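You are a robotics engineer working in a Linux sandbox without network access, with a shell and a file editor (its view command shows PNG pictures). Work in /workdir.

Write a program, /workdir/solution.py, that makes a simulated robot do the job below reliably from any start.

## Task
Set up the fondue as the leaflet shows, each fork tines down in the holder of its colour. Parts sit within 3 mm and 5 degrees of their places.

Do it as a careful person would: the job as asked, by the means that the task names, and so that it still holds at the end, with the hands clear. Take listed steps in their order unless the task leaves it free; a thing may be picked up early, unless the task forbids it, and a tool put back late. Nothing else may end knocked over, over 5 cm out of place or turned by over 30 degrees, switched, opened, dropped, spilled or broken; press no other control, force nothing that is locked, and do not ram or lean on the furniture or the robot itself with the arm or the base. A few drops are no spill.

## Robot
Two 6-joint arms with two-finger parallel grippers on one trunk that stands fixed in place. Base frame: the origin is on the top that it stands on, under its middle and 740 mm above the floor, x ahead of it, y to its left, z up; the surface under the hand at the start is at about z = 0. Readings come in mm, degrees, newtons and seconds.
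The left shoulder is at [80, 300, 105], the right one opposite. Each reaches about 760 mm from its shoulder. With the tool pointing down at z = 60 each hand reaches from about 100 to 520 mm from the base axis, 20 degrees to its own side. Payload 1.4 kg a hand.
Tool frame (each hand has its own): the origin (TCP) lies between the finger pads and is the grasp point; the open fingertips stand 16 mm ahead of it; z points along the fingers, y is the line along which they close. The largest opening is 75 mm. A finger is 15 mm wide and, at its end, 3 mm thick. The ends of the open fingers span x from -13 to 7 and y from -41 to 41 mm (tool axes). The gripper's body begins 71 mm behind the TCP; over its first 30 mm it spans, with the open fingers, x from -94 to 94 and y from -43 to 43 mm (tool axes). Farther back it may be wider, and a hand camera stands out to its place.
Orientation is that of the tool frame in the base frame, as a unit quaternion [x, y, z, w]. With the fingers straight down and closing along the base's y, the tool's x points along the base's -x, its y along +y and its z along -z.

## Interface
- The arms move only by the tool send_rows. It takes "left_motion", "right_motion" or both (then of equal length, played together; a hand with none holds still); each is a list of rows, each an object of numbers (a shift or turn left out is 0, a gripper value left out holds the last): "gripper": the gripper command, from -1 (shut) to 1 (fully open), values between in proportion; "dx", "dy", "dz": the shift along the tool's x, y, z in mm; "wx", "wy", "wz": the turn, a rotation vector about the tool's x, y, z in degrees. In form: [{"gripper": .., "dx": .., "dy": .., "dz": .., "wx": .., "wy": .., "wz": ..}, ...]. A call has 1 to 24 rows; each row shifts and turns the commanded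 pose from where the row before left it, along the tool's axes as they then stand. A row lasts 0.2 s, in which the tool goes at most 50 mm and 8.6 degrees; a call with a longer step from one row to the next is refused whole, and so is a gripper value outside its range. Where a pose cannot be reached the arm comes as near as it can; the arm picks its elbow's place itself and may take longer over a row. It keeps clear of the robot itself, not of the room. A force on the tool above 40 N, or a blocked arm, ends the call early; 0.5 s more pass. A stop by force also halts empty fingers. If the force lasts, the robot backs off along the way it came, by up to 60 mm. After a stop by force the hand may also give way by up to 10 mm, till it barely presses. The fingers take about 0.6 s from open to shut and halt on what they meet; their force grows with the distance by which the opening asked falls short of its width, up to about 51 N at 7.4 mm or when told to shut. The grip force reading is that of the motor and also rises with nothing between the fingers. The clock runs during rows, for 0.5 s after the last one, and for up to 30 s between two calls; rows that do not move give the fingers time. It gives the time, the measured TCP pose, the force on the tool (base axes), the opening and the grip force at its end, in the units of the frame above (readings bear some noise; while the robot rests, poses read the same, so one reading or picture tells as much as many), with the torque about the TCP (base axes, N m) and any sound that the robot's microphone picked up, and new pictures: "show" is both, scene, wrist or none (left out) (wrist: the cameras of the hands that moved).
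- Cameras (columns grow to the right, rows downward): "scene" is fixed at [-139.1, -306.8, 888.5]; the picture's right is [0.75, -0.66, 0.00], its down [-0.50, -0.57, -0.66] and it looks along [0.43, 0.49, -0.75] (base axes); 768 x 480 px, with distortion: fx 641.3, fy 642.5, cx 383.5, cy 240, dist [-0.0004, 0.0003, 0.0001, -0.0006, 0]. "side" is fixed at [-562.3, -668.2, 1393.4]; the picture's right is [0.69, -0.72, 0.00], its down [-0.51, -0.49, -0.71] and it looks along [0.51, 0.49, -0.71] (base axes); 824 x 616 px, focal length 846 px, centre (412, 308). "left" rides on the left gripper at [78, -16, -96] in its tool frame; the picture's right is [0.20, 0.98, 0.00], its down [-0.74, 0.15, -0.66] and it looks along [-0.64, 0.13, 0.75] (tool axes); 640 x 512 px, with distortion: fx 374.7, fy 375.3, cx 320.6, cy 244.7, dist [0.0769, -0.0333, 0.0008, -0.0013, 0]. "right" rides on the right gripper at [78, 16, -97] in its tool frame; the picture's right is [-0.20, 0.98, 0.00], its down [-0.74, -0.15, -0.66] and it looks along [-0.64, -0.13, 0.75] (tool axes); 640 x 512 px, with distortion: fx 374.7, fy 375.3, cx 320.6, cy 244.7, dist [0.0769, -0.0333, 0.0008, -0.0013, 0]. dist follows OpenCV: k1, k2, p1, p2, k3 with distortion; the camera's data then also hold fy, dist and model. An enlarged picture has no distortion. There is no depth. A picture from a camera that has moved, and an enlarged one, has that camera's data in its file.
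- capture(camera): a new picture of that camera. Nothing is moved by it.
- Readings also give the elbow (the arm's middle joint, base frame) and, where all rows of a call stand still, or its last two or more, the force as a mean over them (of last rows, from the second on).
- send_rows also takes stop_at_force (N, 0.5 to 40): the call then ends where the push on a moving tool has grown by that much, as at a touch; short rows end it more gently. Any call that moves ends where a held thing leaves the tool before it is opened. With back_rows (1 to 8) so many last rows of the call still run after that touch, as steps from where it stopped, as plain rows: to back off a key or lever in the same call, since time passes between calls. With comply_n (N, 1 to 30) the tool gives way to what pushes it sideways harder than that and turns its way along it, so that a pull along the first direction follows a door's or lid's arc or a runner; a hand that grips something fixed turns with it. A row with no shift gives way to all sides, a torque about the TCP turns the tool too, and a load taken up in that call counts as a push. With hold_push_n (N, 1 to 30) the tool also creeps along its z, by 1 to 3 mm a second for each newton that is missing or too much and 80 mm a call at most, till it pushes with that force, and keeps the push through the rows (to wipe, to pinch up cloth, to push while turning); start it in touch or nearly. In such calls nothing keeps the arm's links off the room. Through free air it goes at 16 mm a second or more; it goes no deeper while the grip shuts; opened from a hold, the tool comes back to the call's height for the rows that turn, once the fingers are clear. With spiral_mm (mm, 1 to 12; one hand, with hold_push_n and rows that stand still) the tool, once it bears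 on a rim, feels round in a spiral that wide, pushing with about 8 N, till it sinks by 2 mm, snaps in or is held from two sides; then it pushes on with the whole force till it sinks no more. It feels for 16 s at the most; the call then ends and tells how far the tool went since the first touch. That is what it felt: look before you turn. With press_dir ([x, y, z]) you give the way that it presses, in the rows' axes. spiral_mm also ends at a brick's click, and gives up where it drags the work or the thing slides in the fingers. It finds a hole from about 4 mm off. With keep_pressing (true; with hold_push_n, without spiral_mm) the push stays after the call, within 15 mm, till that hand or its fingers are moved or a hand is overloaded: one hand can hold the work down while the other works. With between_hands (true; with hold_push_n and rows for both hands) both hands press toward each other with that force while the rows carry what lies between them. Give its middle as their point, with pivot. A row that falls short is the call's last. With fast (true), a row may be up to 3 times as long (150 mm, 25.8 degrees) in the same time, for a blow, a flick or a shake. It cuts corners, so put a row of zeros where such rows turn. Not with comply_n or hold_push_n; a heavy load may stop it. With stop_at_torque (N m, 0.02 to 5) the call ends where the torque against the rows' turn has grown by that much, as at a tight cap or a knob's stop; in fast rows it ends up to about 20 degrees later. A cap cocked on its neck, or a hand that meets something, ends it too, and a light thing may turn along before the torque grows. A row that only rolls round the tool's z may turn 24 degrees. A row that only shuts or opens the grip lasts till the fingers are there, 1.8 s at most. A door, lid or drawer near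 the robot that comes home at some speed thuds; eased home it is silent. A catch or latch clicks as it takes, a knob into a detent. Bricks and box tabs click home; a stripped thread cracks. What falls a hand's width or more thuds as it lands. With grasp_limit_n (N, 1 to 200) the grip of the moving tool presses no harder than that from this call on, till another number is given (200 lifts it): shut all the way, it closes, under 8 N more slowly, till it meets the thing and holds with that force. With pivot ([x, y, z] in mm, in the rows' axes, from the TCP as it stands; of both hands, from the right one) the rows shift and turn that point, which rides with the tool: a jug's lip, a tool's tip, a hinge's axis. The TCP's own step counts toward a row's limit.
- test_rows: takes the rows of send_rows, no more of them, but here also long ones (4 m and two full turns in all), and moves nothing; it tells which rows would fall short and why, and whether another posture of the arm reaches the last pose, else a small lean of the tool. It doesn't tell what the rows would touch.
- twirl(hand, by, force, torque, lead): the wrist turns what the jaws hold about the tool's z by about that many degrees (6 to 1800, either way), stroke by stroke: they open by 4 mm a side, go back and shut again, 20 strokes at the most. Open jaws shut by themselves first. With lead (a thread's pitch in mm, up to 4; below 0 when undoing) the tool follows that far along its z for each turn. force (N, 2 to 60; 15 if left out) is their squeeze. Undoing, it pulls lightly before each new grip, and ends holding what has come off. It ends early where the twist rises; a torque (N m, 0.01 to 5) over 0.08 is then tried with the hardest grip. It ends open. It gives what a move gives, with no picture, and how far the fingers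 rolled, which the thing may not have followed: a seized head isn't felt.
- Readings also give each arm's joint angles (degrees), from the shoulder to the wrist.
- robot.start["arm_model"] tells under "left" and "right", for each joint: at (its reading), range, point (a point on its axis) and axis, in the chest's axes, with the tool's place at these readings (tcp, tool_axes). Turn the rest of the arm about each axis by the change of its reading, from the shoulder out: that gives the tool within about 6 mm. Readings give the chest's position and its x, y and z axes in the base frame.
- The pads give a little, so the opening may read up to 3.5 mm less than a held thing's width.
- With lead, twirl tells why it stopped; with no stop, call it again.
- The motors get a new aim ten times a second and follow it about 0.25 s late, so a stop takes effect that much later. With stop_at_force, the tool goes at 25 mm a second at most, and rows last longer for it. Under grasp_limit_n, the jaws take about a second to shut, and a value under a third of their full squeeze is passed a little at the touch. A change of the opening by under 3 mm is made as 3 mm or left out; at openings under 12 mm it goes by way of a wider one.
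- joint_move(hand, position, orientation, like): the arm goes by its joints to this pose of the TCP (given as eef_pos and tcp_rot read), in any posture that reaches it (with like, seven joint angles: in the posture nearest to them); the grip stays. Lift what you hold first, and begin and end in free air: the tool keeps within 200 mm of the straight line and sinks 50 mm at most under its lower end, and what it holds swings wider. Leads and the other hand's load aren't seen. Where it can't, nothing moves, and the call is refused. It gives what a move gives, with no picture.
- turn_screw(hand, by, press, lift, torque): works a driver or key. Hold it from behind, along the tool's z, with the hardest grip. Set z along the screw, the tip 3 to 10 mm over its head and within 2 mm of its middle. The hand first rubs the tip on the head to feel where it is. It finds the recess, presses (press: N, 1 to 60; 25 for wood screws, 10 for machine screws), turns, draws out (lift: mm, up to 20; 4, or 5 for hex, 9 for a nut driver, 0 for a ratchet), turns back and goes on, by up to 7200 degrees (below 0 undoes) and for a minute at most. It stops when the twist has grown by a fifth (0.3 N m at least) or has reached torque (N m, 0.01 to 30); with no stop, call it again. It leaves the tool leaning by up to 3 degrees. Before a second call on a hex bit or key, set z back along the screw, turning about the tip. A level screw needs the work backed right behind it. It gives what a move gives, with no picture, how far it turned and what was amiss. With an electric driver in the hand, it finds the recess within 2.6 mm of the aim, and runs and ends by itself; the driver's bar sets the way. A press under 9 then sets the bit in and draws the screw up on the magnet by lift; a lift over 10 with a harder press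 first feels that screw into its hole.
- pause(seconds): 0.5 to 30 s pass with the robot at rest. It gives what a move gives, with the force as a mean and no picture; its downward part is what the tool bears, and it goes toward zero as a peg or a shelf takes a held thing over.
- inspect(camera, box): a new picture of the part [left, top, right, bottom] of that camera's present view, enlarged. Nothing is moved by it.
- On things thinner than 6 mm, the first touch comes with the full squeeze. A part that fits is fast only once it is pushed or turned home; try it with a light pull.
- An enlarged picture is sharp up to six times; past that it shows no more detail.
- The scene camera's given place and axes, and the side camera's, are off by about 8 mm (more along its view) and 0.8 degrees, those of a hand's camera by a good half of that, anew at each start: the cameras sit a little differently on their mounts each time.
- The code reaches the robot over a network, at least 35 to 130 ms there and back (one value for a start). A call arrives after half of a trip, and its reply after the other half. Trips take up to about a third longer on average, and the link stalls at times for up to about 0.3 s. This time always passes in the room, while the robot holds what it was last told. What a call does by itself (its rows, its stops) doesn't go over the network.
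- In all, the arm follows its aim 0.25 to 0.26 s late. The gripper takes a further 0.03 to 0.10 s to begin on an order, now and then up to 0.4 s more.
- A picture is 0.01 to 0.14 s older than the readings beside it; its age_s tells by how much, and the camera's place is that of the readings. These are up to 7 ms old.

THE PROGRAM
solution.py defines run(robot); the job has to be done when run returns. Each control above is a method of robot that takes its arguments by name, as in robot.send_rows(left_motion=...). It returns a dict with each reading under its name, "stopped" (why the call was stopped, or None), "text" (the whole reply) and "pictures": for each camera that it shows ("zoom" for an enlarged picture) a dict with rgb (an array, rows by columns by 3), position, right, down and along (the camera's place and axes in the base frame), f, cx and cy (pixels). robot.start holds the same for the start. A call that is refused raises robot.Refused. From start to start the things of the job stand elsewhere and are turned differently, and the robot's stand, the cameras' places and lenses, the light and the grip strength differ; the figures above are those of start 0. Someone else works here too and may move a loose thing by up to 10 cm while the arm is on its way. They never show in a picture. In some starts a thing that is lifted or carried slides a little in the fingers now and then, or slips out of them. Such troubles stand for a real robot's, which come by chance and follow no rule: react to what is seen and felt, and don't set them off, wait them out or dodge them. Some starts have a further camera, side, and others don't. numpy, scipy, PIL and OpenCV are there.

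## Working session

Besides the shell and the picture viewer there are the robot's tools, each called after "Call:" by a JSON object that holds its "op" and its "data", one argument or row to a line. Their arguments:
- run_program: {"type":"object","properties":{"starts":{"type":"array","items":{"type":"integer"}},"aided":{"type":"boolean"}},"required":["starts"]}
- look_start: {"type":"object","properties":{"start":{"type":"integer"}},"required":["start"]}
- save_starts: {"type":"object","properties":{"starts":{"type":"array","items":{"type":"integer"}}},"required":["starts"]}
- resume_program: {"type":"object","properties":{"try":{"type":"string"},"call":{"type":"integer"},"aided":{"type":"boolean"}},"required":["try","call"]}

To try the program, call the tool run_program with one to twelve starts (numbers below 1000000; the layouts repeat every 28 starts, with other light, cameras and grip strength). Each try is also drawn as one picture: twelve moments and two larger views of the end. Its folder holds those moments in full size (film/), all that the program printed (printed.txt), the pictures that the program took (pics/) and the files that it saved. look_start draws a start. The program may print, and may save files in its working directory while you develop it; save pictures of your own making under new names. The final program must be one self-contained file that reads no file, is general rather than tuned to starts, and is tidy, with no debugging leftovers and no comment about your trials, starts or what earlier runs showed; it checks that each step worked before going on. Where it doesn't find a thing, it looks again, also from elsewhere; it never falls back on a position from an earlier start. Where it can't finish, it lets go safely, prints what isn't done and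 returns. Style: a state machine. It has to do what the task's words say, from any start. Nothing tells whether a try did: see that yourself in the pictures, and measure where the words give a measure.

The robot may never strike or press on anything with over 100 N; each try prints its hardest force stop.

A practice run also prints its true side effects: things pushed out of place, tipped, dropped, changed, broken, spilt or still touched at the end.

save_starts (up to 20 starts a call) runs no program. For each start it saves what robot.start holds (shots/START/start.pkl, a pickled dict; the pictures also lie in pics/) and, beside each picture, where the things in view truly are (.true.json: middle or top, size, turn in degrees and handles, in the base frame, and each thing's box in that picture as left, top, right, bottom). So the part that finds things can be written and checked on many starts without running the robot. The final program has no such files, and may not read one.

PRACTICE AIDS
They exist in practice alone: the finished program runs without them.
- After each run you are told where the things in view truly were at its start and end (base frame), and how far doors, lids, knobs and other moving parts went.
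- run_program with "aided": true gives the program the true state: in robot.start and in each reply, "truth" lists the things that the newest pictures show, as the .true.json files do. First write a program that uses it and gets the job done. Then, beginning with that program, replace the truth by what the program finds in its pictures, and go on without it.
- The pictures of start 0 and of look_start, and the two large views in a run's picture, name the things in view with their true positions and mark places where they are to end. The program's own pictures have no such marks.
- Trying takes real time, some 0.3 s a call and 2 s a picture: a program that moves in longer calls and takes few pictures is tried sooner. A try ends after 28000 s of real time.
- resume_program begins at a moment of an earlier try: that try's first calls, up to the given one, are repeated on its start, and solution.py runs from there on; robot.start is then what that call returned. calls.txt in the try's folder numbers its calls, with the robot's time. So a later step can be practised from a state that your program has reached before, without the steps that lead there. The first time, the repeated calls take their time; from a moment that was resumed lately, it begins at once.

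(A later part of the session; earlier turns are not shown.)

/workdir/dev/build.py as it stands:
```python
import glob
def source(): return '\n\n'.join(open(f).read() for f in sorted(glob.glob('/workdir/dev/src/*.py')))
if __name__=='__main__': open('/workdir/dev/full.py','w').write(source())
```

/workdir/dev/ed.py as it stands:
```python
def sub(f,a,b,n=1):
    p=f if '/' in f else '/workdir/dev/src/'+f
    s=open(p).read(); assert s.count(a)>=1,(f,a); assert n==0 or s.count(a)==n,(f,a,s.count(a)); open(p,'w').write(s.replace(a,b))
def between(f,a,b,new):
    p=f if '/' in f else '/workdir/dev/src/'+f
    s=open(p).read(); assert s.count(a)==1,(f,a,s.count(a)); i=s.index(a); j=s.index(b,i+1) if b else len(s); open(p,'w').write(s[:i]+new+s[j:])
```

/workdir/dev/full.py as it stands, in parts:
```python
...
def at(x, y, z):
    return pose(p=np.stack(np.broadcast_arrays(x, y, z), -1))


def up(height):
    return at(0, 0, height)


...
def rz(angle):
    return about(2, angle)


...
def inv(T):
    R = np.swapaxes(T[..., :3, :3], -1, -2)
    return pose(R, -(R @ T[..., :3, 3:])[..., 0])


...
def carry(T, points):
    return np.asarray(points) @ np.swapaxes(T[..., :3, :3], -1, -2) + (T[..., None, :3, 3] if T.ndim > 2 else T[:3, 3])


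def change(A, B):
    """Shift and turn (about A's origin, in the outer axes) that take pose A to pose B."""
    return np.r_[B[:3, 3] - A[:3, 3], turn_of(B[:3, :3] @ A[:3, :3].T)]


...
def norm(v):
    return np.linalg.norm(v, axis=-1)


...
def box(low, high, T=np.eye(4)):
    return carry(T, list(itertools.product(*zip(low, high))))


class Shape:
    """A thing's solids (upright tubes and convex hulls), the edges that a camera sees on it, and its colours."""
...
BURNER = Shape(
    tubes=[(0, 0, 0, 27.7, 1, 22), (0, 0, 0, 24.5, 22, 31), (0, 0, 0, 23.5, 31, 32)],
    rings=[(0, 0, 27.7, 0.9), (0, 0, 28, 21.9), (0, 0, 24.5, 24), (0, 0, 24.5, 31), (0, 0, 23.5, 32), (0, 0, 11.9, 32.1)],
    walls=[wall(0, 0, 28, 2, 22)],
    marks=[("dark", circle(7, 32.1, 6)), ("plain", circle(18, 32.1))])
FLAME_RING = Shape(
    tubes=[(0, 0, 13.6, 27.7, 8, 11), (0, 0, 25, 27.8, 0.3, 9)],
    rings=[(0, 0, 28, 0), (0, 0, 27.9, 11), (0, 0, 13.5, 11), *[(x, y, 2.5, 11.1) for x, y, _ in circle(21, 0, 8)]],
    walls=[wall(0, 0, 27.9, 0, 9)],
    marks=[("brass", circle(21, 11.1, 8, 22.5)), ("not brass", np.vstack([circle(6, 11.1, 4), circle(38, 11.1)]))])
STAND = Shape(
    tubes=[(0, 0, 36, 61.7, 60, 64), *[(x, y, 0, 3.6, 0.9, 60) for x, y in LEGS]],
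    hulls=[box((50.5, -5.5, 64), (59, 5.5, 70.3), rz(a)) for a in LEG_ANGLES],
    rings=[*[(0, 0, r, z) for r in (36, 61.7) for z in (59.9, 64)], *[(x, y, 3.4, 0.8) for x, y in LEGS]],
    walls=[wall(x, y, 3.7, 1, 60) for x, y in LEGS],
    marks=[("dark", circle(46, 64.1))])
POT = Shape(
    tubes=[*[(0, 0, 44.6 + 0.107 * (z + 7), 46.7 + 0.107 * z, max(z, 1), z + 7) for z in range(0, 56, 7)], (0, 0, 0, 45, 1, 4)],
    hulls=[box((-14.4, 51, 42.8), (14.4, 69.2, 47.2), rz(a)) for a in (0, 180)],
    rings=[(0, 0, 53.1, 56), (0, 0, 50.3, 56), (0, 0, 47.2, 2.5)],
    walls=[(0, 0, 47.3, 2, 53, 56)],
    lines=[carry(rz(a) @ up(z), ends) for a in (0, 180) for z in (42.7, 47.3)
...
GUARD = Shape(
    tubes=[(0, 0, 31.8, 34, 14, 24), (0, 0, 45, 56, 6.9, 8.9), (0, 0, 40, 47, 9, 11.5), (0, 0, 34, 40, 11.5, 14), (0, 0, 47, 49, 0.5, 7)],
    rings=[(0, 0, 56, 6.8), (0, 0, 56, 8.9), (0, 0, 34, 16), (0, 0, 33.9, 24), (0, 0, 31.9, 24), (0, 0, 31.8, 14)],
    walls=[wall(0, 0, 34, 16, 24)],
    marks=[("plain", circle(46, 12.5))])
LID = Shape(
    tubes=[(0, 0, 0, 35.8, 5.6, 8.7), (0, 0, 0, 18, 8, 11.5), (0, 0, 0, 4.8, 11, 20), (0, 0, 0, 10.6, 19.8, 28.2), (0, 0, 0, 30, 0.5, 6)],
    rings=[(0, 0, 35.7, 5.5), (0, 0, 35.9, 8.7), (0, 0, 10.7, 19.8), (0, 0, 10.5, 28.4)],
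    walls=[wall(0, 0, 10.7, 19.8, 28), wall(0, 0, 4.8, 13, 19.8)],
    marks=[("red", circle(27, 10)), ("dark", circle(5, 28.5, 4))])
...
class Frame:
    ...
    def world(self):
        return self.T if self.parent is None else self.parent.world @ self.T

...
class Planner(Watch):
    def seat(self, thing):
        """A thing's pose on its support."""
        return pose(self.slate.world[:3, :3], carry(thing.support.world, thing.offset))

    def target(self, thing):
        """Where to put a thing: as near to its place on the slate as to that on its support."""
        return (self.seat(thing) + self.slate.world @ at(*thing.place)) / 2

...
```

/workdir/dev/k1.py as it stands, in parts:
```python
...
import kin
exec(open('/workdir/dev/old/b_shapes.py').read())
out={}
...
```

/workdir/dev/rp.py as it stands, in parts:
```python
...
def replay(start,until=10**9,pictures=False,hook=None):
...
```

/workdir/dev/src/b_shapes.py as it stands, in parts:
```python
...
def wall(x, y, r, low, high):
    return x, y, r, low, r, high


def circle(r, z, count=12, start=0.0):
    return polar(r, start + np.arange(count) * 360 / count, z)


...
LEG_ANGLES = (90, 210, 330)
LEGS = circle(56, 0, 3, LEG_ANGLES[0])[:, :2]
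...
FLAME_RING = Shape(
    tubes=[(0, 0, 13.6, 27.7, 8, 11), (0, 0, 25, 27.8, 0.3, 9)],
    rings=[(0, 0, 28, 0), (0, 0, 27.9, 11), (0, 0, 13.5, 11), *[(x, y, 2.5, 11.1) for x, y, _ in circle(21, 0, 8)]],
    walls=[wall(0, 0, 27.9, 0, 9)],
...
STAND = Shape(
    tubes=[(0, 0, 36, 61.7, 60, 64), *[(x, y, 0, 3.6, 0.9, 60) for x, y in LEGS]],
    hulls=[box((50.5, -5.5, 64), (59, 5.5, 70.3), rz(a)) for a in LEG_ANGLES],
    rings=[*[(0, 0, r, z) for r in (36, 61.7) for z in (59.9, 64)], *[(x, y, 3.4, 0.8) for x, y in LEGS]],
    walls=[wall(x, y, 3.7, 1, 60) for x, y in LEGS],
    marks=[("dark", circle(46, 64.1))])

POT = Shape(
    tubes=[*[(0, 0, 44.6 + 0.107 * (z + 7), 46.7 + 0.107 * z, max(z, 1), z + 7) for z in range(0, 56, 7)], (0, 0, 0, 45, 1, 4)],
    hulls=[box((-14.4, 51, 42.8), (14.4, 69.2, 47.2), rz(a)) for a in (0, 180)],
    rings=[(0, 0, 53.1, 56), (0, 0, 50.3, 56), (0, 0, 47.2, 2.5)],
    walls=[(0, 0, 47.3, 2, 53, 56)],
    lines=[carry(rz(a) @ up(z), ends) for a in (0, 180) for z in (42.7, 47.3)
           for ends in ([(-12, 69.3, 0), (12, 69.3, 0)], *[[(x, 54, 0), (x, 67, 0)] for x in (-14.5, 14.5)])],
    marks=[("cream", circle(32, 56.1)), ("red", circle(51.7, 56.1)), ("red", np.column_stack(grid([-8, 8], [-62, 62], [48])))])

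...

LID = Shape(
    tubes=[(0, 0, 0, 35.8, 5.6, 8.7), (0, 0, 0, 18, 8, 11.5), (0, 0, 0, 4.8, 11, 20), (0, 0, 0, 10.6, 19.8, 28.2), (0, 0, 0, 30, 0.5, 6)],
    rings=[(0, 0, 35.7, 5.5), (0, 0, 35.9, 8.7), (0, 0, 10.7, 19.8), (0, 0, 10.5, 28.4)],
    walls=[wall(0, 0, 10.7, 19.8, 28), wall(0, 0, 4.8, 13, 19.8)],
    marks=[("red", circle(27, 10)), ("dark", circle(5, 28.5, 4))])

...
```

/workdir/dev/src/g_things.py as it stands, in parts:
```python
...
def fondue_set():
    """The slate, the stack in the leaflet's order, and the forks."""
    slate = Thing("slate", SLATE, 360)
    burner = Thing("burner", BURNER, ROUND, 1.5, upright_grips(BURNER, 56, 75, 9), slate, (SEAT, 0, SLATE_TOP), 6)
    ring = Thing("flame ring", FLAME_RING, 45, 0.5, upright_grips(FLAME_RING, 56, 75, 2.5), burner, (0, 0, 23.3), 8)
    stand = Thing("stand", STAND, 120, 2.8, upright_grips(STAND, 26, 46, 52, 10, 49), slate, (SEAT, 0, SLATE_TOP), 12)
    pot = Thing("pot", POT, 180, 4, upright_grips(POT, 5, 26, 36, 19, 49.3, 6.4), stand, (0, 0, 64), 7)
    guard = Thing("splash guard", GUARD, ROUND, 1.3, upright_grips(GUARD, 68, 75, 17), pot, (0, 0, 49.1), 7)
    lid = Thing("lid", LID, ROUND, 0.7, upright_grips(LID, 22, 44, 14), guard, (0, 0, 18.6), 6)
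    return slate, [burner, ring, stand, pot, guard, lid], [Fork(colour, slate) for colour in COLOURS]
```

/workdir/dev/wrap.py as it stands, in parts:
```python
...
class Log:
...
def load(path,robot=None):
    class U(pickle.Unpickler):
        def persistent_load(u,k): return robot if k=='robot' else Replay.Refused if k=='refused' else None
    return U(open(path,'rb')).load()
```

```bash
cd /workdir/dev/src; sed -n 131,305p k_job.py; cat ../r3.py
```

```text
        self.park(self.other(arm))
        self.put(arm, lambda: thing.origin if spot is None else spot, thing.depth * (spot is None))
        if self.look(arm)[thing] and thing in self.stack and spot is not None:
            self.belief.level(thing, None, 0)
        return spot is not None

    def misfit(self, thing):
        """How far a thing is from sitting in its place, as a share of what is allowed."""
        error = change(self.target(thing), thing.world)
        lean = angle_between(thing.world[:3, 2], self.slate.world[:3, 2])
        spin = abs(wrap(bearing((inv(self.slate.world) @ thing.world)[:3, 0]), thing.period)) if thing.period > ROUND else 0
        return max(norm(error[:3]) / 3, lean / 5, spin / 5)

    def verify(self, thing, allowed, haste=1):
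        """Looks at a thing in its place and checks how it sits; the more setbacks it has had, the more is allowed."""
        thing.placed = False
        self.study(thing, self.arms, haste * thing.sure)
        if self.misfit(thing) > allowed - 0.25:
            self.study(thing, self.arms, thing.sure)
        if self.vagueness(thing) > 3:
            self.belief.hand_over(thing, None)
            thing.missing = thing.fallen = True
            raise Setback(f"the {thing.name} is not to be seen in its place")
        if self.misfit(thing) > allowed + 0.1 * min(self.setbacks[thing], 3):
            raise Setback(f"the {thing.name} does not sit right")
        thing.placed = True


# ---------------------------------------------------------------- the job, as a state machine

class Job(Hands):
    """Each state is a method that gives the next one."""

    MOST_SETBACKS = 10          # with any one thing

    def __init__(self, robot):
        super().__init__(robot)
        self.troubles = Setback, Stopped, robot.Refused
        self.setbacks = collections.Counter()
        self.due = self.thing = self.arm = self.spin = None
        self.awake = False

    def run(self):
        state = self.wake
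        while state:
            try:
                state = state()
            except self.troubles as trouble:
                print(f"Setback in {state.__name__}: {trouble}")
                self.setbacks[self.thing] += 1
                state = self.recover if self.setbacks[self.thing] < self.MOST_SETBACKS else self.give_up

    def wake(self):
        for arm in self.arms:
            arm.swing([arm.aimed() - (0, 30, 0, 0, 0, 0)], 0.8)
        for arm in self.arms:
            self.park(arm)
            for turn_aside in (-25, 25, 0):
                if self.sight_fingers(arm):
                    break
                self.go(arm, arm.aimed() + (0, 0, 0, 0, turn_aside, 0))
        self.awake = True
        return self.survey

    def survey(self):
        self.look_for(self.things)
        return self.choose

    def choose(self):
        self.due = due = next((thing for thing in (*self.stack, *self.forks) if not thing.placed), None)
        if due is None:
            return self.review
        in_the_way = [thing for thing in self.stack[self.stack.index(due):] if thing.parent is self.slate] if due in self.stack else []
        self.arm = arm = next((arm for arm in self.arms if arm.held), None)
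        self.thing = thing = arm.held if arm else [due, *in_the_way][-1]
        if not self.look_for([self.slate, thing]):
            raise Setback(f"the {thing.name if thing.missing else 'slate'} can't be found")
        if thing.offset is None:
            self.slate.missing = True
            raise Setback("the holders' colours are not clear")
        if arm is None:
            return self.pick
        self.spin = self.best_seating(arm) if thing is due else None
        if self.spin is not None:
            return self.place
        if arm.grip.kind == "offer" and self.best_taking(self.other(arm), thing)[0] < np.inf:
            return self.hand_over
        return self.set_down

    def pick(self):
        thing = self.thing
        thing.origin, thing.placed, seated = thing.world, False, thing.parent is self.slate
        arm, grip = self.best_pick(thing, thing is self.due, 3 * self.setbacks[thing])
        self.park(self.other(arm))
        if self.grasp(arm, thing, grip):
            arm.bear(thing)
            arm.draw_off(UP * (HOVER + 15 + thing.depth * seated))
            self.check_held(arm)
        return self.choose

    def hand_over(self):
        giver, taker, fork = self.arm, self.other(self.arm), self.thing
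        q, grip = self.best_meeting(giver, self.best_taking(taker, fork)[1])
        self.park(taker)
        self.go(giver, q)
        self.check_held(giver)
        if self.grasp(taker, fork, grip):
            giver.bear(None)
            taker.bear(fork)
            self.withdraw(giver, fork, giver.grip, giver.grip.opening)
            self.check_held(taker, 1, giver)
            self.park(giver)
        return self.choose

    def set_down(self):
        if not self.put_away(self.arm, True):
            raise Setback(f"no free spot for the {self.thing.name}")
        return self.choose

    def place(self):
        arm, thing = self.arm, self.thing
        self.park(self.other(arm))
        witness = self.put(arm, lambda: self.target(thing) @ self.spin, thing.depth, self.slate)
        if witness:
            self.look(witness, thing)
        self.look(arm)
        self.verify(thing, 0.94 if thing in self.forks else 0.63, 1.3)
        return self.choose

    def review(self):
        outer = [*self.stack[:1:-1], *self.forks]
        for thing in outer:
            self.belief.loosen(thing.slots, self.CLOSING)
        for self.thing in outer:
            self.verify(self.thing, 1, 2)
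        return self.finish

    def recover(self):
        if not self.awake:
            return self.wake
        for arm in self.arms:
            arm.rest(2)
            if arm.held and arm.gap < max(arm.grip.width - 10, 0.8):
                self.lose(arm)
            if arm.held:
                self.belief.hand_over(arm.held, arm.tool)
                arm.bear(arm.held)
            if self.room_to_move(arm, arm.aimed()[None])[0][0] < 10:
                rise = arm.held.depth + HOVER if arm.held else 40
                arm.swing([self.raised(arm, arm.aimed(), arm.tool.T[2, 3] + rise * share) for share in (0.3, 0.6, 1)], 0.3)
        return self.choose

    def finish(self):
        for arm in self.arms:
            self.park(arm)
        print("The fondue is set up.")

    def give_up(self):
        print("Not done:", ", ".join(thing.name for thing in (*self.stack, *self.forks) if not thing.placed))
        for arm in self.arms:
            with contextlib.suppress(*self.troubles):
                if arm.held:
                    self.put_away(arm, False)
            with contextlib.suppress(*self.troubles):
                if arm.held:
                    arm.slide(up(-carry(arm.held.world, arm.held.shape.surface)[:, 2].min()) @ arm.tool.world, stop_at_force=8)
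            with contextlib.suppress(*self.troubles):
                if arm.held:
                    self.belief.hand_over(arm.held, None)
                    self.withdraw(arm, arm.held, arm.grip, arm.grip.opening)
                self.park(arm)


def run(robot):
    Job(robot).run()
"""collects edge residuals of seated or standing parts, for refining their sizes: r3.py START.."""
import sys,rp,pickle
from wrap import *
import wrap as W
def hook(job,arm,focus,v,R):
    view=job.lastview
    for t in job.stack:
        if not v[t] or t.parent not in(None,job.slate): continue
        d=norm(view.world[:3,3]-t.world[:3,3])
        if d/view.f[0]>0.75: continue
        f=Fit(view,t,job.standing([t]),np.diag([1.5,1.5,1.5,1,1,1])**2)
        if f.count<120 or f.share<.75: continue
        P=f.placed; tr=Trace(view,P,[P,*job.standing([t])],3); off,st,_=tr.search(4); w=st*np.exp(-.5*(off/1.2)**2); k=w.argmax(1); i=np.arange(len(k))
        local=carry(inv(P.world),tr.points); rad=unit(local*(1,1,0))@P.world[:3,:3].T
        if t.parent is None: z=P.world[2,3]; n=UP; sz=np.sqrt(job.belief.cov[2,2]*0+.5**2)
        else: z=(inv(job.slate.world)@P.world)[2,3]-t.place[2]; n=job.slate.world[:3,2]; sz=.4 if v[job.slate] else .8
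        out.append(dict(name=t.name,n=Log.n,seated=t.parent is not None,J=tr.slopes,off=off[i,k],w=w[i,k],id=tr.stretches//10,local=local,dr=(tr.slopes[:,:3]*rad).sum(1),dz=tr.slopes[:,:3]@P.world[:3,2],z=z,sz=sz,tilt=np.cross(n,P.world[:3,2])/RAD,eye=view.world[:3,3]-P.world[:3,3],slate=bool(v[job.slate])))
for s in sys.argv[1:]:
    out=[]; rp.replay(s,hook=hook); pickle.dump(out,open('/tmp/dims_%s.pkl'%s,'wb'))
```

```bash
cd /workdir/dev; mkdir -p dims015; cp /tmp/dims_*.pkl dims015/; ls dims015; cat > r4.py <<'E'
"""pooled least squares for per-edge r/z corrections: r4.py NAME"""
import sys,glob,pickle,numpy as np
from full import *
shapes=dict(burner=BURNER,ring=FLAME_RING,stand=STAND,pot=POT,guard=GUARD,lid=LID)
D=[(f,d) for f in sorted(glob.glob('dims015/*.pkl')) for d in pickle.load(open(f,'rb'))]
for key in sys.argv[1:]:
    sh=shapes[key]; L=[(f,d) for f,d in D if key in d['name']]
    nr=len(sh.rings); nw=len(sh.walls)
    # params: per ring dr,dz ; per wall: dr low, dr high ; lines lumped: by direction
    P=2*nr+2*nw+3
    A=np.zeros((P,P)); b=np.zeros(P); cnt=np.zeros(P)
    for f,d in L:
        ids=d['id'].astype(int)-1; w=d['w']*(d['w']>.25)*0.1/0.8**2
        G=np.zeros((len(ids),P))
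        for i in range(nr):
            m=ids==i; 
            x,y,r,z=sh.rings[i]
            if x or y: continue
            G[m,2*i]=d['dr'][m]; G[m,2*i+1]=d['dz'][m]
        m=ids>=nr+len(sh.lines)
        for j,(x,y,r0,z0,r1,z1) in enumerate(sh.walls):
            if x or y: continue
            zz=d['local'][:,2]; s=(zz-z0)/(z1-z0); rr=norm(d['local'][:,:2])
            mm=m&(s>-.01)&(s<1.01)&(abs(rr-(r0+s*(r1-r0)))<.05)
            G[mm,2*nr+2*j]=(d['dr']*(1-s))[mm]; G[mm,2*nr+2*j+1]=(d['dr']*s)[mm]
        if key=='pot':
            m=(ids>=nr)&(ids<nr+len(sh.lines)); k=(ids-nr)%3
            G[m&(k==0),-3]=d['dr'][m&(k==0)]; G[m&(d['local'][:,2]<45),-2]=d['dz'][m&(d['local'][:,2]<45)]; G[m&(d['local'][:,2]>45),-1]=d['dz'][m&(d['local'][:,2]>45)]
        J=d['J']; X=np.c_[J,G]; H=(X.T*w)@X; g=(X.T*w)@d['off']
        pr=np.array([1/9,1/9,1/d['sz']**2,1/.4**2,1/.4**2,1]); H[:6,:6]+=np.diag(pr); g[2]+=-d['z']*pr[2]; g[3:5]+=-d['tilt'][:2]*pr[3:5]
        S=np.linalg.solve(H[:6,:6],np.c_[H[:6,6:],g[:6]])
        A+=H[6:,6:]-H[6:,:6]@S[:,:-1]; b+=g[6:]-H[6:,:6]@S[:,-1]; cnt+=((G!=0)*(w>0)[:,None]).sum(0)
    A+=np.eye(P)/1.0**2; x=np.linalg.solve(A,b); sd=np.sqrt(np.diag(np.linalg.inv(A)))
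    print(key,len(L),'looks; seated',sum(d['seated'] for _,d in L),'z err seated %.2f+-%.2f table %.2f+-%.2f'%(*[fn([d['z'] for _,d in L if d['seated']==s]or[0]) for s in(1,0) for fn in(np.mean,np.std)],))
    for i,r in enumerate(sh.rings):
        if cnt[2*i]: print('  ring',r[2:],'dr %.2f(%.2f) dz %.2f(%.2f) n %d'%(x[2*i],sd[2*i],x[2*i+1],sd[2*i+1],cnt[2*i]))
    for j,r in enumerate(sh.walls):
        k=2*nr+2*j
        if cnt[k]: print('  wall',r[2:],'low %.2f(%.2f) high %.2f(%.2f) n %d'%(x[k],sd[k],x[k+1],sd[k+1],cnt[k]))
    if key=='pot': print('  ears r, zlow, zhigh',x[-3:].round(2),sd[-3:].round(2))
E
python build.py; python r4.py pot guard lid stand burner ring
```

```text
dims_58.pkl
dims_62.pkl
dims_64.pkl
dims_65.pkl
dims_68.pkl
dims_69.pkl
dims_70.pkl
dims_71.pkl
dims_73.pkl
dims_75.pkl
dims_76.pkl
dims_77.pkl
pot 222 looks; seated 187 z err seated 0.02+-0.81 table -0.27+-0.37
  ring (53.1, 56) dr 0.37(0.04) dz -0.26(0.06) n 30559
  ring (50.3, 56) dr 0.27(0.03) dz -0.23(0.06) n 28202
  ring (47.2, 2.5) dr 0.34(0.04) dz -0.22(0.10) n 6851
  wall (47.3, 2, 53, 56) low 0.37(0.04) high 0.36(0.04) n 9639
  ears r, zlow, zhigh [-0.07 -0.7  -0.46] [0.05 0.08 0.07]
guard 505 looks; seated 374 z err seated -0.13+-0.40 table 0.21+-0.23
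  ring (56, 6.8) dr -0.05(0.02) dz -0.00(0.05) n 42345
  ring (56, 8.9) dr 0.01(0.02) dz 0.03(0.05) n 78581
  ring (34, 16) dr -0.04(0.02) dz -0.04(0.05) n 30757
  ring (33.9, 24) dr -0.02(0.02) dz -0.15(0.04) n 40116
  ring (31.9, 24) dr 0.01(0.01) dz 0.08(0.04) n 43381
  ring (31.8, 14) dr -0.02(0.04) dz -0.05(0.05) n 16953
  wall (34, 16, 34, 24) low -0.02(0.04) high -0.00(0.04) n 3345
lid 192 looks; seated 139 z err seated -0.37+-0.35 table -0.39+-0.34
  ring (35.7, 5.5) dr 0.05(0.03) dz -0.34(0.08) n 13297
  ring (35.9, 8.7) dr 0.01(0.02) dz -0.46(0.08) n 27916
  ring (10.7, 19.8) dr 0.08(0.02) dz -0.52(0.08) n 5231
  ring (10.5, 28.4) dr 0.00(0.02) dz -0.35(0.07) n 6385
  wall (10.7, 19.8, 10.7, 28) low 0.10(0.04) high 0.08(0.04) n 2320
  wall (4.8, 13, 4.8, 19.8) low -0.02(0.08) high 0.24(0.24) n 494
stand 234 looks; seated 177 z err seated -0.42+-0.34 table -0.12+-0.13
  ring (36, 59.9) dr 0.10(0.03) dz -0.43(0.05) n 6291
  ring (36, 64) dr -0.06(0.02) dz -0.28(0.04) n 9975
  ring (61.7, 59.9) dr -0.05(0.02) dz -0.39(0.04) n 21291
  ring (61.7, 64) dr -0.00(0.02) dz -0.33(0.04) n 31720
burner 125 looks; seated 89 z err seated 0.14+-0.28 table 0.15+-0.12
  ring (27.7, 0.9) dr 0.11(0.04) dz 0.21(0.14) n 2868
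  ring (28, 21.9) dr 0.07(0.03) dz 0.03(0.10) n 10663
  ring (24.5, 24) dr -0.05(0.03) dz -0.04(0.10) n 7161
  ring (24.5, 31) dr 0.05(0.02) dz -0.00(0.09) n 10233
  ring (23.5, 32) dr -0.02(0.02) dz 0.03(0.09) n 11137
  ring (11.9, 32.1) dr -0.07(0.02) dz 0.07(0.09) n 5417
  wall (28, 2, 28, 22) low 0.04(0.04) high -0.01(0.04) n 3442
ring 75 looks; seated 33 z err seated -0.81+-0.46 table -0.36+-0.33
  ring (28, 0) dr 0.01(0.04) dz -0.03(0.05) n 4391
  ring (27.9, 11) dr -0.08(0.02) dz -0.16(0.02) n 8920
  ring (13.5, 11) dr -0.09(0.02) dz -0.15(0.03) n 4235
  wall (27.9, 0, 27.9, 9) low -0.15(0.09) high 0.07(0.08) n 889
```

```bash
cd /workdir/dev; cat ed.py rp.py b2.py b3.py wrap.py
```

```text
def sub(f,a,b,n=1):
    p=f if '/' in f else '/workdir/dev/src/'+f
    s=open(p).read(); assert s.count(a)>=1,(f,a); assert n==0 or s.count(a)==n,(f,a,s.count(a)); open(p,'w').write(s.replace(a,b))
def between(f,a,b,new):
    p=f if '/' in f else '/workdir/dev/src/'+f
    s=open(p).read(); assert s.count(a)==1,(f,a,s.count(a)); i=s.index(a); j=s.index(b,i+1) if b else len(s); open(p,'w').write(s[:i]+new+s[j:])
"""rp.py START [from to]: replays the belief events of a recorded run with the present code; log goes to /tmp/rpSTART.txt"""
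import sys,glob,pickle,os
from wrap import *
import wrap as W
def items(path):
    f=open(path,'rb')
    while True:
        try: yield pickle.load(f)
        except EOFError: return
def replay(start,until=10**9,pictures=False,hook=None):
    d=start if '/' in start else sorted(glob.glob('/workdir/runs/*_start'+start))[-1]
    out='/tmp/rp'+d.split('start')[-1]; os.makedirs(out,exist_ok=True); os.chdir(out); Log.f=open('log.txt','w')
    recs=items(d+'/rec.pkl'); first=unpack(next(recs))
    class R:
        class Refused(Exception): pass
        start=first; truth={t['name']:t for t in first.get('truth') or []}; fresh=set(); last=first; cur=None
    class J(W.Dev):
        def calm(s): pass
    J.pictures=pictures; job=J(R); Ev.f=None; N=names(job); n=0
    for a in job.arms:
        a.calm=lambda:None; a.picture=lambda part=None:next(iter(unpack(R.cur)['pictures'].values()))
    events=list(items(d+'/events.pkl')); looks={e[1] for e in events if e[0]=='look'}
    marks={}
    for l in open(d+'/log.txt'):
        w=l.split()
        if len(w)>3 and w[2] in('PICK','PLACE','SET_DOWN','HAND_OVER'): marks[int(w[0])]=' '.join(w[3:])
    for name,k,who,args in events:
        if k>until: break
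        while n<k:
            if n in marks: job.thing=N[marks[n]]
            n+=1; R.cur=r=next(recs); Log.n=n; Log.t=r.get('time_s',Log.t)
            R.truth.update({t['name']:t for t in r.get('truth') or []}); R.fresh={t['name'] for t in r.get('truth') or []}
            if r.get('name')=='capture' and n not in looks:
                arm=N[r['call']['camera']]; view=View(arm.picture(),arm.camera,[]); tips=Frame(parent=arm.tool,shape=fingers(arm.gap))
                fit=Fit(view,tips,[],job.belief.doubt(tips,view),starts=60)
                if fit.share>=job.SOUGHT: job.belief.learn(fit)
        args=[N[x[1]] if isinstance(x,tuple) and len(x)==2 and x[0]=='@' else x for x in args]
        if name=='note': N[who].note(R.cur)
        elif name=='look':
            v=job.look(N[who],*args); hook and hook(job,N[who],args[0],v,R)
        elif name=='bear': N[who].bear(*args)
        else:
            if name=='hand_over':
                for a in job.arms: a.held=args[0] if args[1] is a.tool else None if a.held is args[0] else a.held
            getattr(job.belief,name)(*args)
    return job
if __name__=='__main__':
    replay(sys.argv[1],int(sys.argv[2]) if len(sys.argv)>2 else 10**9,True)
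"""believed against true places of the stack at the end (slate level, room bearing)"""
import sys,glob
from wrap import *
from rp import items
import pickle
def report(J,T,tag):
    b=T['fondue slate']; out=[]; E=[]
    for t in J.stack:
        bel=carry(inv(J.slate.world)@t.world,(0,0,t.shape.high[2]/2)); tru=carry(inv(at(*b['centre'][:2],0)@rz(b['yaw'])),T[NAMES[t.name]]['centre'])
        E.append(carry(rz(b['yaw']),bel-tru)); 
    print(tag,' '.join('%s'%e for e in E),'slate tilt',np.cross(UP,J.slate.world[:3,2])[:2]/RAD); return E
def final_truth(d):
    p=d+'/truth_end.pkl'
    try: return pickle.load(open(p,'rb'))
    except FileNotFoundError: pass
    T={}
    for r in items(d+'/rec.pkl'): T.update({t['name']:t for t in r.get('truth') or []})
    pickle.dump(T,open(p,'wb')); return T
if __name__=='__main__':
    A=[]
    for d in sorted(glob.glob('/workdir/runs/%s_start*'%sys.argv[1])):
        A.append(report(load(sorted(glob.glob(d+'/snap/*'))[-1]),final_truth(d),d[-2:]))
    print('mean',*np.mean(A,0).round(2)); print('std',*np.std(A,0).round(2))
"""single-picture estimates of the pot against the slate and stand"""
import sys,rp
from wrap import *
import wrap as W
s,a,b=sys.argv[1],int(sys.argv[2]),int(sys.argv[3])
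def hook(job,arm,focus,v,R):
    if Log.n<a: return
    view=job.lastview; pot=job.stack[3]; out=[]
    fs={t:Fit(view,t,job.standing([t]),np.diag([3,3,3,2,2,2.])**2) for t in (job.slate,job.stack[2],pot)}
    if fs[pot].count<100: return
    P=fs[pot].placed.world; e=view.world[:3,3]-P[:3,3]
    print(Log.n,arm.name[0],'az %d el %d d %d'%(bearing(e),90-angle_between(e,UP),norm(e)),'belief',pot.world[:3,3]-job.seat(pot)[:3,3],'|',' '.join('%s %d/%.2f %s'%(t.name[:3],f.count,f.share,f.step) for t,f in fs.items() if f.count>40))
rp.replay(s,b,True,hook)
"""Runs the job with a log (log.txt), overlays (ov/) and a record of all replies (rec.pkl)."""
import sys,os,pickle,traceback,time,types
import numpy as np, cv2
import build
M=types.ModuleType('fullsnap'); sys.modules['fullsnap']=M; SRC=open(os.environ['SRC']).read() if os.environ.get('SRC') else build.source(); open('full_used.py','w').write(SRC) if os.getcwd().startswith('/workdir/runs') else None
exec(compile(SRC,'/workdir/dev/full.py','exec'),M.__dict__); globals().update({k:v for k,v in M.__dict__.items() if not k.startswith('__')})
np.set_printoptions(precision=1,suppress=True,linewidth=200)
NAMES={'slate':'fondue slate','burner':'fondue burner','flame ring':'flame ring','stand':'pot stand','pot':'fondue pot','splash guard':'splash guard','lid':'fondue lid',**{c+' fork':c+' fondue fork' for c in COLOURS}}
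class Log:
    f=None; n=0; t=0
    @classmethod
    def w(c,*a): c.f.write('%4d %5.0f '%(c.n,c.t)+' '.join(map(str,a))+'\n'); c.f.flush()
def pack(r):
    r=dict(r)
    r['pictures']={k:{**p,'rgb':cv2.imencode('.png',p['rgb'],[cv2.IMWRITE_PNG_COMPRESSION,1])[1]} for k,p in r.get('pictures',{}).items()}; return r
def unpack(r):
    r=dict(r); r['pictures']={k:{**p,'rgb':cv2.imdecode(p['rgb'],1)} for k,p in r['pictures'].items()}; return r
class Rec:
    def __init__(s,robot,record=True):
        s.r=robot; s.start=robot.start; s.Refused=robot.Refused; s.last=robot.start; s.truth={t['name']:t for t in robot.start.get('truth') or []}; s.fresh=set(); s.out=open('rec.pkl','wb') if record else None
        if record: pickle.dump(pack(robot.start),s.out)
    def send_rows(s,**o): return s.call('send_rows',o)
    def pause(s,**o): return s.call('pause',o)
    def capture(s,**o): return s.call('capture',o)
    def inspect(s,**o): return s.call('inspect',o)
    def call(s,name,o):
        Log.n+=1
        try: r=getattr(s.r,name)(**o)
        except s.Refused as e:
            Log.w('REFUSED',e); s.out and pickle.dump(dict(refused=str(e)),s.out); raise
        if 'left_force' in r: s.last=r; Log.t=r['time_s']
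        if s.out: pickle.dump({**pack(r),'call':o,'name':name},s.out); s.out.flush()
        for t in r.get('truth') or []:
            old=s.truth.get(t['name']); held=[a for a in s.job.arms if a.held and NAMES[a.held.name]==t['name']]
            if not held and old and (norm(np.subtract(t['centre'],old['centre']))>1.9 or abs(t['tilt']-old['tilt'])>1.5): Log.w('   moved',t['name'],old['centre'],'->',t['centre'],'tilt',t['tilt'],'yaw',t['yaw'])
        s.truth.update({t['name']:t for t in r.get('truth') or []}); s.fresh={t['name'] for t in r.get('truth') or []}
        if r.get('stopped'): n='left' if 'left_motion' in o else 'right'; Log.w('STOPPED',n,r['stopped'],r[n+'_force'])
        if r.get('sound'): Log.w('SOUND',r['sound'])
        return r
def draw(view,things,seen,g=.8):
    im=np.ascontiguousarray((255*(view.rgb/255.)**g).astype('uint8'))
    for t in things:
        for p in Trace(view,t,things,6).pixels: cv2.circle(im,(int(p[0]*16),int(p[1]*16)),10,(0,255,255) if t in seen else (255,0,255),-1,cv2.LINE_AA,4)
    return im
fits=[]
_init=M.Fit.__init__
def init(s,view,thing,*a,**k): _init(s,view,thing,*a,**k); fits.append(s)
M.Fit.__init__=init
_app=M.Arm.approach
def approach(s,goal,point,*a,**k):
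    e=_app(s,goal,point,*a,**k); Log.w('   app',s.name[0],'z %.0f'%carry(goal,point)[2],'err',e,'trim',s.trim,'F',np.array(s.robot.last[s.name+'_force'])); return e
M.Arm.approach=approach
class Ev:
    f=None; depth=0; job=None
def names(J): return {**{t.name:t for t in J.things},**{a.name:a for a in J.arms},**{a.name+'.tool':a.tool for a in J.arms}}
def spy(cls,name):
    old=getattr(cls,name)
    def new(s,*a,**k):
        top=Ev.depth==0 and Ev.f and Ev.job; n=Log.n
        if top and name!='look':
            N={id(v):k for k,v in names(Ev.job).items()}
            pickle.dump((name,n,N.get(id(s)),[] if name=='note' else [('@',N[id(x)]) if id(x) in N else x for x in a]),Ev.f)
        Ev.depth+=1
        try: return old(s,*a,**k)
        finally: Ev.depth-=1
    setattr(cls,name,new)
for c,n in((M.Arm,'note'),(M.Arm,'bear'),(M.Belief,'loosen'),(M.Belief,'hand_over'),(M.Belief,'level')): spy(c,n)
class Dev(M.Job):
    pictures=True
    def snap(s,name):
        if name in('choose','wake','recover'): return
        os.makedirs('snap',exist_ok=True)
        class P(pickle.Pickler):
            def persistent_id(p,o): return 'robot' if o is s.robot else 'refused' if o is s.robot.Refused else 'none' if isinstance(o,M.View) else None
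        with open('snap/%04d_%s.pkl'%(Log.n,name),'wb') as f: P(f).dump(s.__dict__ if False else s)
    def __init__(s,robot): s.robot=robot; robot.job=s; super().__init__(robot); Ev.job=s
    def view(s,arm,bl,focus=None):
        s.lastview=super().view(arm,bl,focus)
        if s.looking:
            Ev.f and (pickle.dump(('look',Log.n,arm.name,[('@',focus.name) if focus else None]),Ev.f),Ev.f.flush()); Ev.depth+=1
        return s.lastview
    looking=False
    def look(s,arm,focus=None):
        fits.clear(); before={t:t.missing for t in s.things}; s.looking=True; d=Ev.depth
        try: verdicts=super().look(arm,focus)
        finally: s.looking=False; Ev.depth=d
        v=s.lastview; items=[]; seen=[t for t in s.things if verdicts[t]]
        for t in s.things:
            f=[f for f in fits if f.thing is t and f.count>=8]
            if f and (t in(s.thing,s.slate) or t not in seen and f[-1].count>=20 or before[t]):
                items.append('%s%s %d/%.2f'%('' if t in seen else '!',t.name[:5],f[-1].count,f[-1].share)+(' %s'%f[-1].step if t is s.thing and not before[t] else '')+(' MISSING' if t.missing else ' found' if before[t] else ''))
        t=s.thing; T=s.robot.truth
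        if t and NAMES[t.name] in s.robot.fresh: items.append('err %s tilt %.1f/%s'%(carry(t.world,(0,0,78.5 if t in s.forks else t.shape.high[2]/2))-T[NAMES[t.name]]['centre'],angle_between(t.world[:3,2],UP),T[NAMES[t.name]]['tilt']))
        if 'fondue slate' in s.robot.fresh and s.slate in seen: items.append('serr %s'%(carry(s.slate.world,(0,0,34))-T['fondue slate']['centre']))
        if t and t.offset and t.known and norm(s.seat(t)[:3,3]-t.world[:3,3])<100: items.append('vg %.2f'%s.vagueness(t))
        Log.w('  look',arm.name[0],'gap %.1f'%arm.gap+(' z%.1f d%d e%d'%(v.f[0]/375,norm(v.world[:3,3]-focus.world[:3,3]),90-angle_between(v.world[:3,3]-focus.world[:3,3],UP)) if focus and v else ''),'; '.join(items))
        if s.pictures:
            os.makedirs('ov',exist_ok=True); cv2.imwrite('ov/%04d.jpg'%Log.n,draw(v,s.standing(),seen)[...,::-1],[cv2.IMWRITE_JPEG_QUALITY,88])
        return verdicts
    def grasp(s,arm,thing,grip):
        T=thing.world@grip.pose; Log.w(' grasp',arm.name,thing.name,grip.kind,'tilt %.0f'%angle_between(T[:3,2],-UP),'at',T[:3,3],'q',arm.angles(T)); r=super().grasp(arm,thing,grip); Log.w(' grasped',r,'gap',arm.gap); return r
    def put(s,arm,goal,depth=0,parent=None):
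        Log.w(' put',arm.name,arm.held.name,'at',goal()[:3,3],'q',arm.angles(goal()@inv(arm.held.T))); Log.goal=goal; return super().put(arm,goal,depth,parent)
    def withdraw(s,arm,thing,*a):
        if s.arm is arm and s.state!='hand_over': Log.w(' release: off goal',change(Log.goal(),thing.world),s.true_error(thing) if thing.parent else '')
        return super().withdraw(arm,thing,*a)
    def misfit(s,thing): r=super().misfit(thing); Log.w(' MISFIT',thing.name,'%.2f'%r,change(s.seat(thing),thing.world),'abs',(inv(s.slate.world)@thing.world)[:3,3]-thing.place,s.true_error(thing)); return r
    def best_outlook(s,arm,thing,eyes): r=super().best_outlook(arm,thing,eyes); Log.w('  outlook',arm.name[0],'%.2f'%r[0]); return r
    def true_error(s,thing):
        T=s.robot.truth; a,b=T.get(NAMES[thing.name]),T.get('fondue slate')
        if not(a and b and thing.offset): return ''
        return 'TRUE %s tilt %s'%(carry(inv(at(*b['centre'][:2],0)@rz(b['yaw'])),a['centre'])-thing.place-(0,0,78.5 if thing in s.forks else thing.shape.high[2]/2),a['tilt'])
for name in 'wake survey choose pick hand_over set_down place recover finish give_up review'.split():
    def make(name):
        def state(s):
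            s.state=name; s.snap(name)
            if name!='choose': Log.w(name.upper(),s.thing.name if s.thing else '')
            try: return getattr(M.Job,name)(s)
            except s.troubles as e: Log.w('SETBACK',name,type(e).__name__,e); raise
        state.__name__=name; return state
    if hasattr(M.Job,name): setattr(Dev,name,make(name))
def run(robot,cls=Dev):
    Log.f=open('log.txt','w'); Log.n=0; Ev.f=open('events.pkl','wb'); Ev.job=None
    R=Rec(robot)
    try: cls(R).run()
    except Exception: Log.w(traceback.format_exc()); print('CRASH')
class Replay:
    class Refused(Exception): pass
    class End(BaseException): pass
    def __init__(s,d,until=10**9): s.f=open(d+'/rec.pkl','rb'); s.start=unpack(pickle.load(s.f)); s.n=0; s.until=until
    def send_rows(s,**o):
        s.n+=1
        if s.n>s.until: raise s.End
        try: r=pickle.load(s.f)
        except EOFError: raise s.End
        if 'refused' in r: raise s.Refused(r['refused'])
        assert r['call'].keys()==o.keys(),('diverged',s.n,r['call'].keys(),o.keys())
        return unpack(r)
    pause=capture=inspect=send_rows

def load(path,robot=None):
    class U(pickle.Unpickler):
        def persistent_load(u,k): return robot if k=='robot' else Replay.Refused if k=='refused' else None
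    return U(open(path,'rb')).load()
```

```bash
cd /workdir/dev; cat > /tmp/e1.py <<'E'
import sys; sys.path.insert(0,'/workdir/dev')
from ed import *
f='b_shapes.py'
sub(f,"""    tubes=[(0, 0, 36, 61.7, 60, 64), *[(x, y, 0, 3.6, 0.9, 60) for x, y in LEGS]],
    hulls=[box((50.5, -5.5, 64), (59, 5.5, 70.3), rz(a)) for a in LEG_ANGLES],
    rings=[*[(0, 0, r, z) for r in (36, 61.7) for z in (59.9, 64)],""","""    tubes=[(0, 0, 36, 61.7, 59.6, 63.7), *[(x, y, 0, 3.6, 0.9, 60) for x, y in LEGS]],
    hulls=[box((50.5, -5.5, 63.7), (59, 5.5, 70), rz(a)) for a in LEG_ANGLES],
    rings=[*[(0, 0, r, z) for r in (36, 61.7) for z in (59.5, 63.7)],""")
sub(f,"walls=[wall(x, y, 3.7, 1, 60) for x, y in LEGS]","walls=[wall(x, y, 3.7, 1, 59.5) for x, y in LEGS]")
between(f,"POT = Shape(","    marks=[(\"cream\"","""POT = Shape(
    tubes=[*[(0, 0, 44.9 + 0.107 * (z + 7), 47 + 0.107 * z, max(z, 1), z + 7) for z in range(0, 56, 7)], (0, 0, 0, 45, 1, 4)],
    hulls=[box((-14.4, 51, 42.5), (14.4, 69.2, 47), rz(a)) for a in (0, 180)],
    rings=[(0, 0, 53.5, 56), (0, 0, 50.6, 56), (0, 0, 47.6, 2.5)],
    walls=[(0, 0, 47.7, 2, 53.4, 56)],
    lines=[carry(rz(a) @ up(z), ends) for a in (0, 180) for z in (42.3, 47.1)
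           for ends in ([(-12, 69.3, 0), (12, 69.3, 0)], *[[(x, 54, 0), (x, 67, 0)] for x in (-14.5, 14.5)])],
""")
sub(f,"circle(51.7, 56.1)","circle(52, 56.1)")
between(f,"LID = Shape(","    marks=[(\"red\", circle(27","""LID = Shape(
    tubes=[(0, 0, 0, 35.8, 5.2, 8.3), (0, 0, 0, 18, 8, 11.1), (0, 0, 0, 4.8, 11, 19.5), (0, 0, 0, 10.6, 19.3, 27.8), (0, 0, 0, 30, 0.5, 5.5)],
    rings=[(0, 0, 35.8, 5.1), (0, 0, 35.9, 8.2), (0, 0, 10.8, 19.3), (0, 0, 10.5, 28)],
    walls=[wall(0, 0, 10.8, 19.3, 27.6), wall(0, 0, 4.8, 12.6, 19.3)],
""")
sub(f,"rings=[(0, 0, 28, 0), (0, 0, 27.9, 11), (0, 0, 13.5, 11), *[(x, y, 2.5, 11.1)","rings=[(0, 0, 28, 0), (0, 0, 27.8, 10.8), (0, 0, 13.4, 10.8), *[(x, y, 2.5, 10.9)")
sub(f,"tubes=[(0, 0, 13.6, 27.7, 8, 11), (0, 0, 25, 27.8, 0.3, 9)]","tubes=[(0, 0, 13.5, 27.6, 8, 10.8), (0, 0, 25, 27.8, 0.3, 9)]")
f='g_things.py'
sub(f,"burner, (0, 0, 23.3), 8)","burner, (0, 0, 22.9), 8)")
sub(f,"36, 19, 49.3, 6.4), stand, (0, 0, 64), 7)","36, 19, 49.7, 6.4), stand, (0, 0, 63.7), 7)")
sub(f,"pot, (0, 0, 49.1), 7)","pot, (0, 0, 49.3), 7)")
sub(f,"guard, (0, 0, 18.6), 6)","guard, (0, 0, 18.7), 6)")
E
python /tmp/e1.py; python build.py
cat > r5.py <<'E'
"""pot placing in replay: r5.py START.."""
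import sys,rp,pickle
from wrap import *
import wrap as W
import r3h
for s in sys.argv[1:]:
    out=r3h.out=[]; rows=[]
    def hook(job,arm,focus,v,R):
        r3h.hook(job,arm,focus,v,R)
        pot=job.stack[3]; T=R.truth
        if pot.known and v[pot] and norm(job.seat(pot)[:3,3]-pot.world[:3,3])<30 and job.thing is pot or job.thing is job.forks[0] and not rows[-1].startswith('end'):
            b=T['fondue slate']; tru=np.subtract(T['fondue pot']['centre'],carry(at(*b['centre'][:2],0)@rz(b['yaw']),(-25,0,106)))
            rows.append('%s %4d %s %s bel %s true %s'%('end' if job.thing is not pot else 'held' if pot.parent is not job.slate else 'free',Log.n,arm.name[0],'z' if focus else ' ',change(job.target(pot)@up(28),pot.world@up(28))[:3].round(1),tru.round(1)))
    job=rp.replay(s,hook=hook); pickle.dump(out,open('/workdir/dev/dims015/dims_%s.pkl'%s,'wb'))
    open('/tmp/pot_%s.txt'%s,'w').write('\n'.join(rows)+'\n')
E
sed -e '/^for s in sys.argv/,$d' r3.py > r3h.py
export OMP_NUM_THREADS=1 OPENBLAS_NUM_THREADS=1
(python r5.py 58 62 64 65 68 69 & python r5.py 70 71 73 75 76 77; wait) 2>&1 | tail; python r4.py pot lid stand ring
```

```text
Traceback (most recent call last):
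  File "/workdir/dev/r5.py", line 14, in <module>
    job=rp.replay(s,hook=hook); pickle.dump(out,open('/workdir/dev/dims015/dims_%s.pkl'%s,'wb'))
  File "/workdir/dev/rp.py", line 40, in replay
    v=job.look(N[who],*args); hook and hook(job,N[who],args[0],v,R)
                                       ~~~~^^^^^^^^^^^^^^^^^^^^^^^^
  File "/workdir/dev/r5.py", line 11, in hook
    if pot.known and v[pot] and norm(job.seat(pot)[:3,3]-pot.world[:3,3])<30 and job.thing is pot or job.thing is job.forks[0] and not rows[-1].startswith('end'):
                                                                                                                                       ~~~~^^^^
IndexError: list index out of range
pot 231 looks; seated 196 z err seated 0.00+-0.50 table -0.38+-0.34
  ring (53.5, 56) dr 0.21(0.03) dz -0.23(0.06) n 30867
  ring (50.6, 56) dr 0.18(0.03) dz -0.20(0.06) n 28318
  ring (47.6, 2.5) dr 0.18(0.04) dz -0.23(0.09) n 7804
  wall (47.7, 2, 53.4, 56) low 0.19(0.04) high 0.21(0.04) n 9916
  ears r, zlow, zhigh [-0.01 -0.46 -0.34] [0.05 0.07 0.07]
lid 192 looks; seated 139 z err seated 0.08+-0.34 table -0.21+-0.35
  ring (35.8, 5.1) dr 0.03(0.03) dz -0.06(0.08) n 13633
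  ring (35.9, 8.2) dr 0.03(0.02) dz -0.12(0.08) n 27887
  ring (10.8, 19.3) dr 0.02(0.02) dz -0.16(0.08) n 5377
  ring (10.5, 28) dr -0.02(0.02) dz -0.03(0.07) n 6442
  wall (10.8, 19.3, 10.8, 27.6) low 0.02(0.04) high -0.00(0.04) n 2287
  wall (4.8, 12.6, 4.8, 19.3) low -0.01(0.09) high 0.25(0.24) n 481
stand 236 looks; seated 180 z err seated -0.07+-0.33 table 0.01+-0.09
  ring (36, 59.5) dr 0.11(0.03) dz -0.09(0.05) n 6205
  ring (36, 63.7) dr -0.06(0.02) dz -0.02(0.04) n 9999
  ring (61.7, 59.5) dr -0.03(0.02) dz -0.05(0.04) n 21384
  ring (61.7, 63.7) dr 0.01(0.02) dz -0.07(0.04) n 32076
ring 74 looks; seated 32 z err seated -0.05+-0.42 table -0.25+-0.29
  ring (28, 0) dr 0.08(0.03) dz -0.16(0.05) n 4532
  ring (27.8, 10.8) dr 0.03(0.02) dz -0.16(0.02) n 8844
  ring (13.4, 10.8) dr -0.01(0.02) dz -0.16(0.03) n 4292
  wall (27.9, 0, 27.9, 9) low -0.03(0.09) high 0.15(0.08) n 895
```

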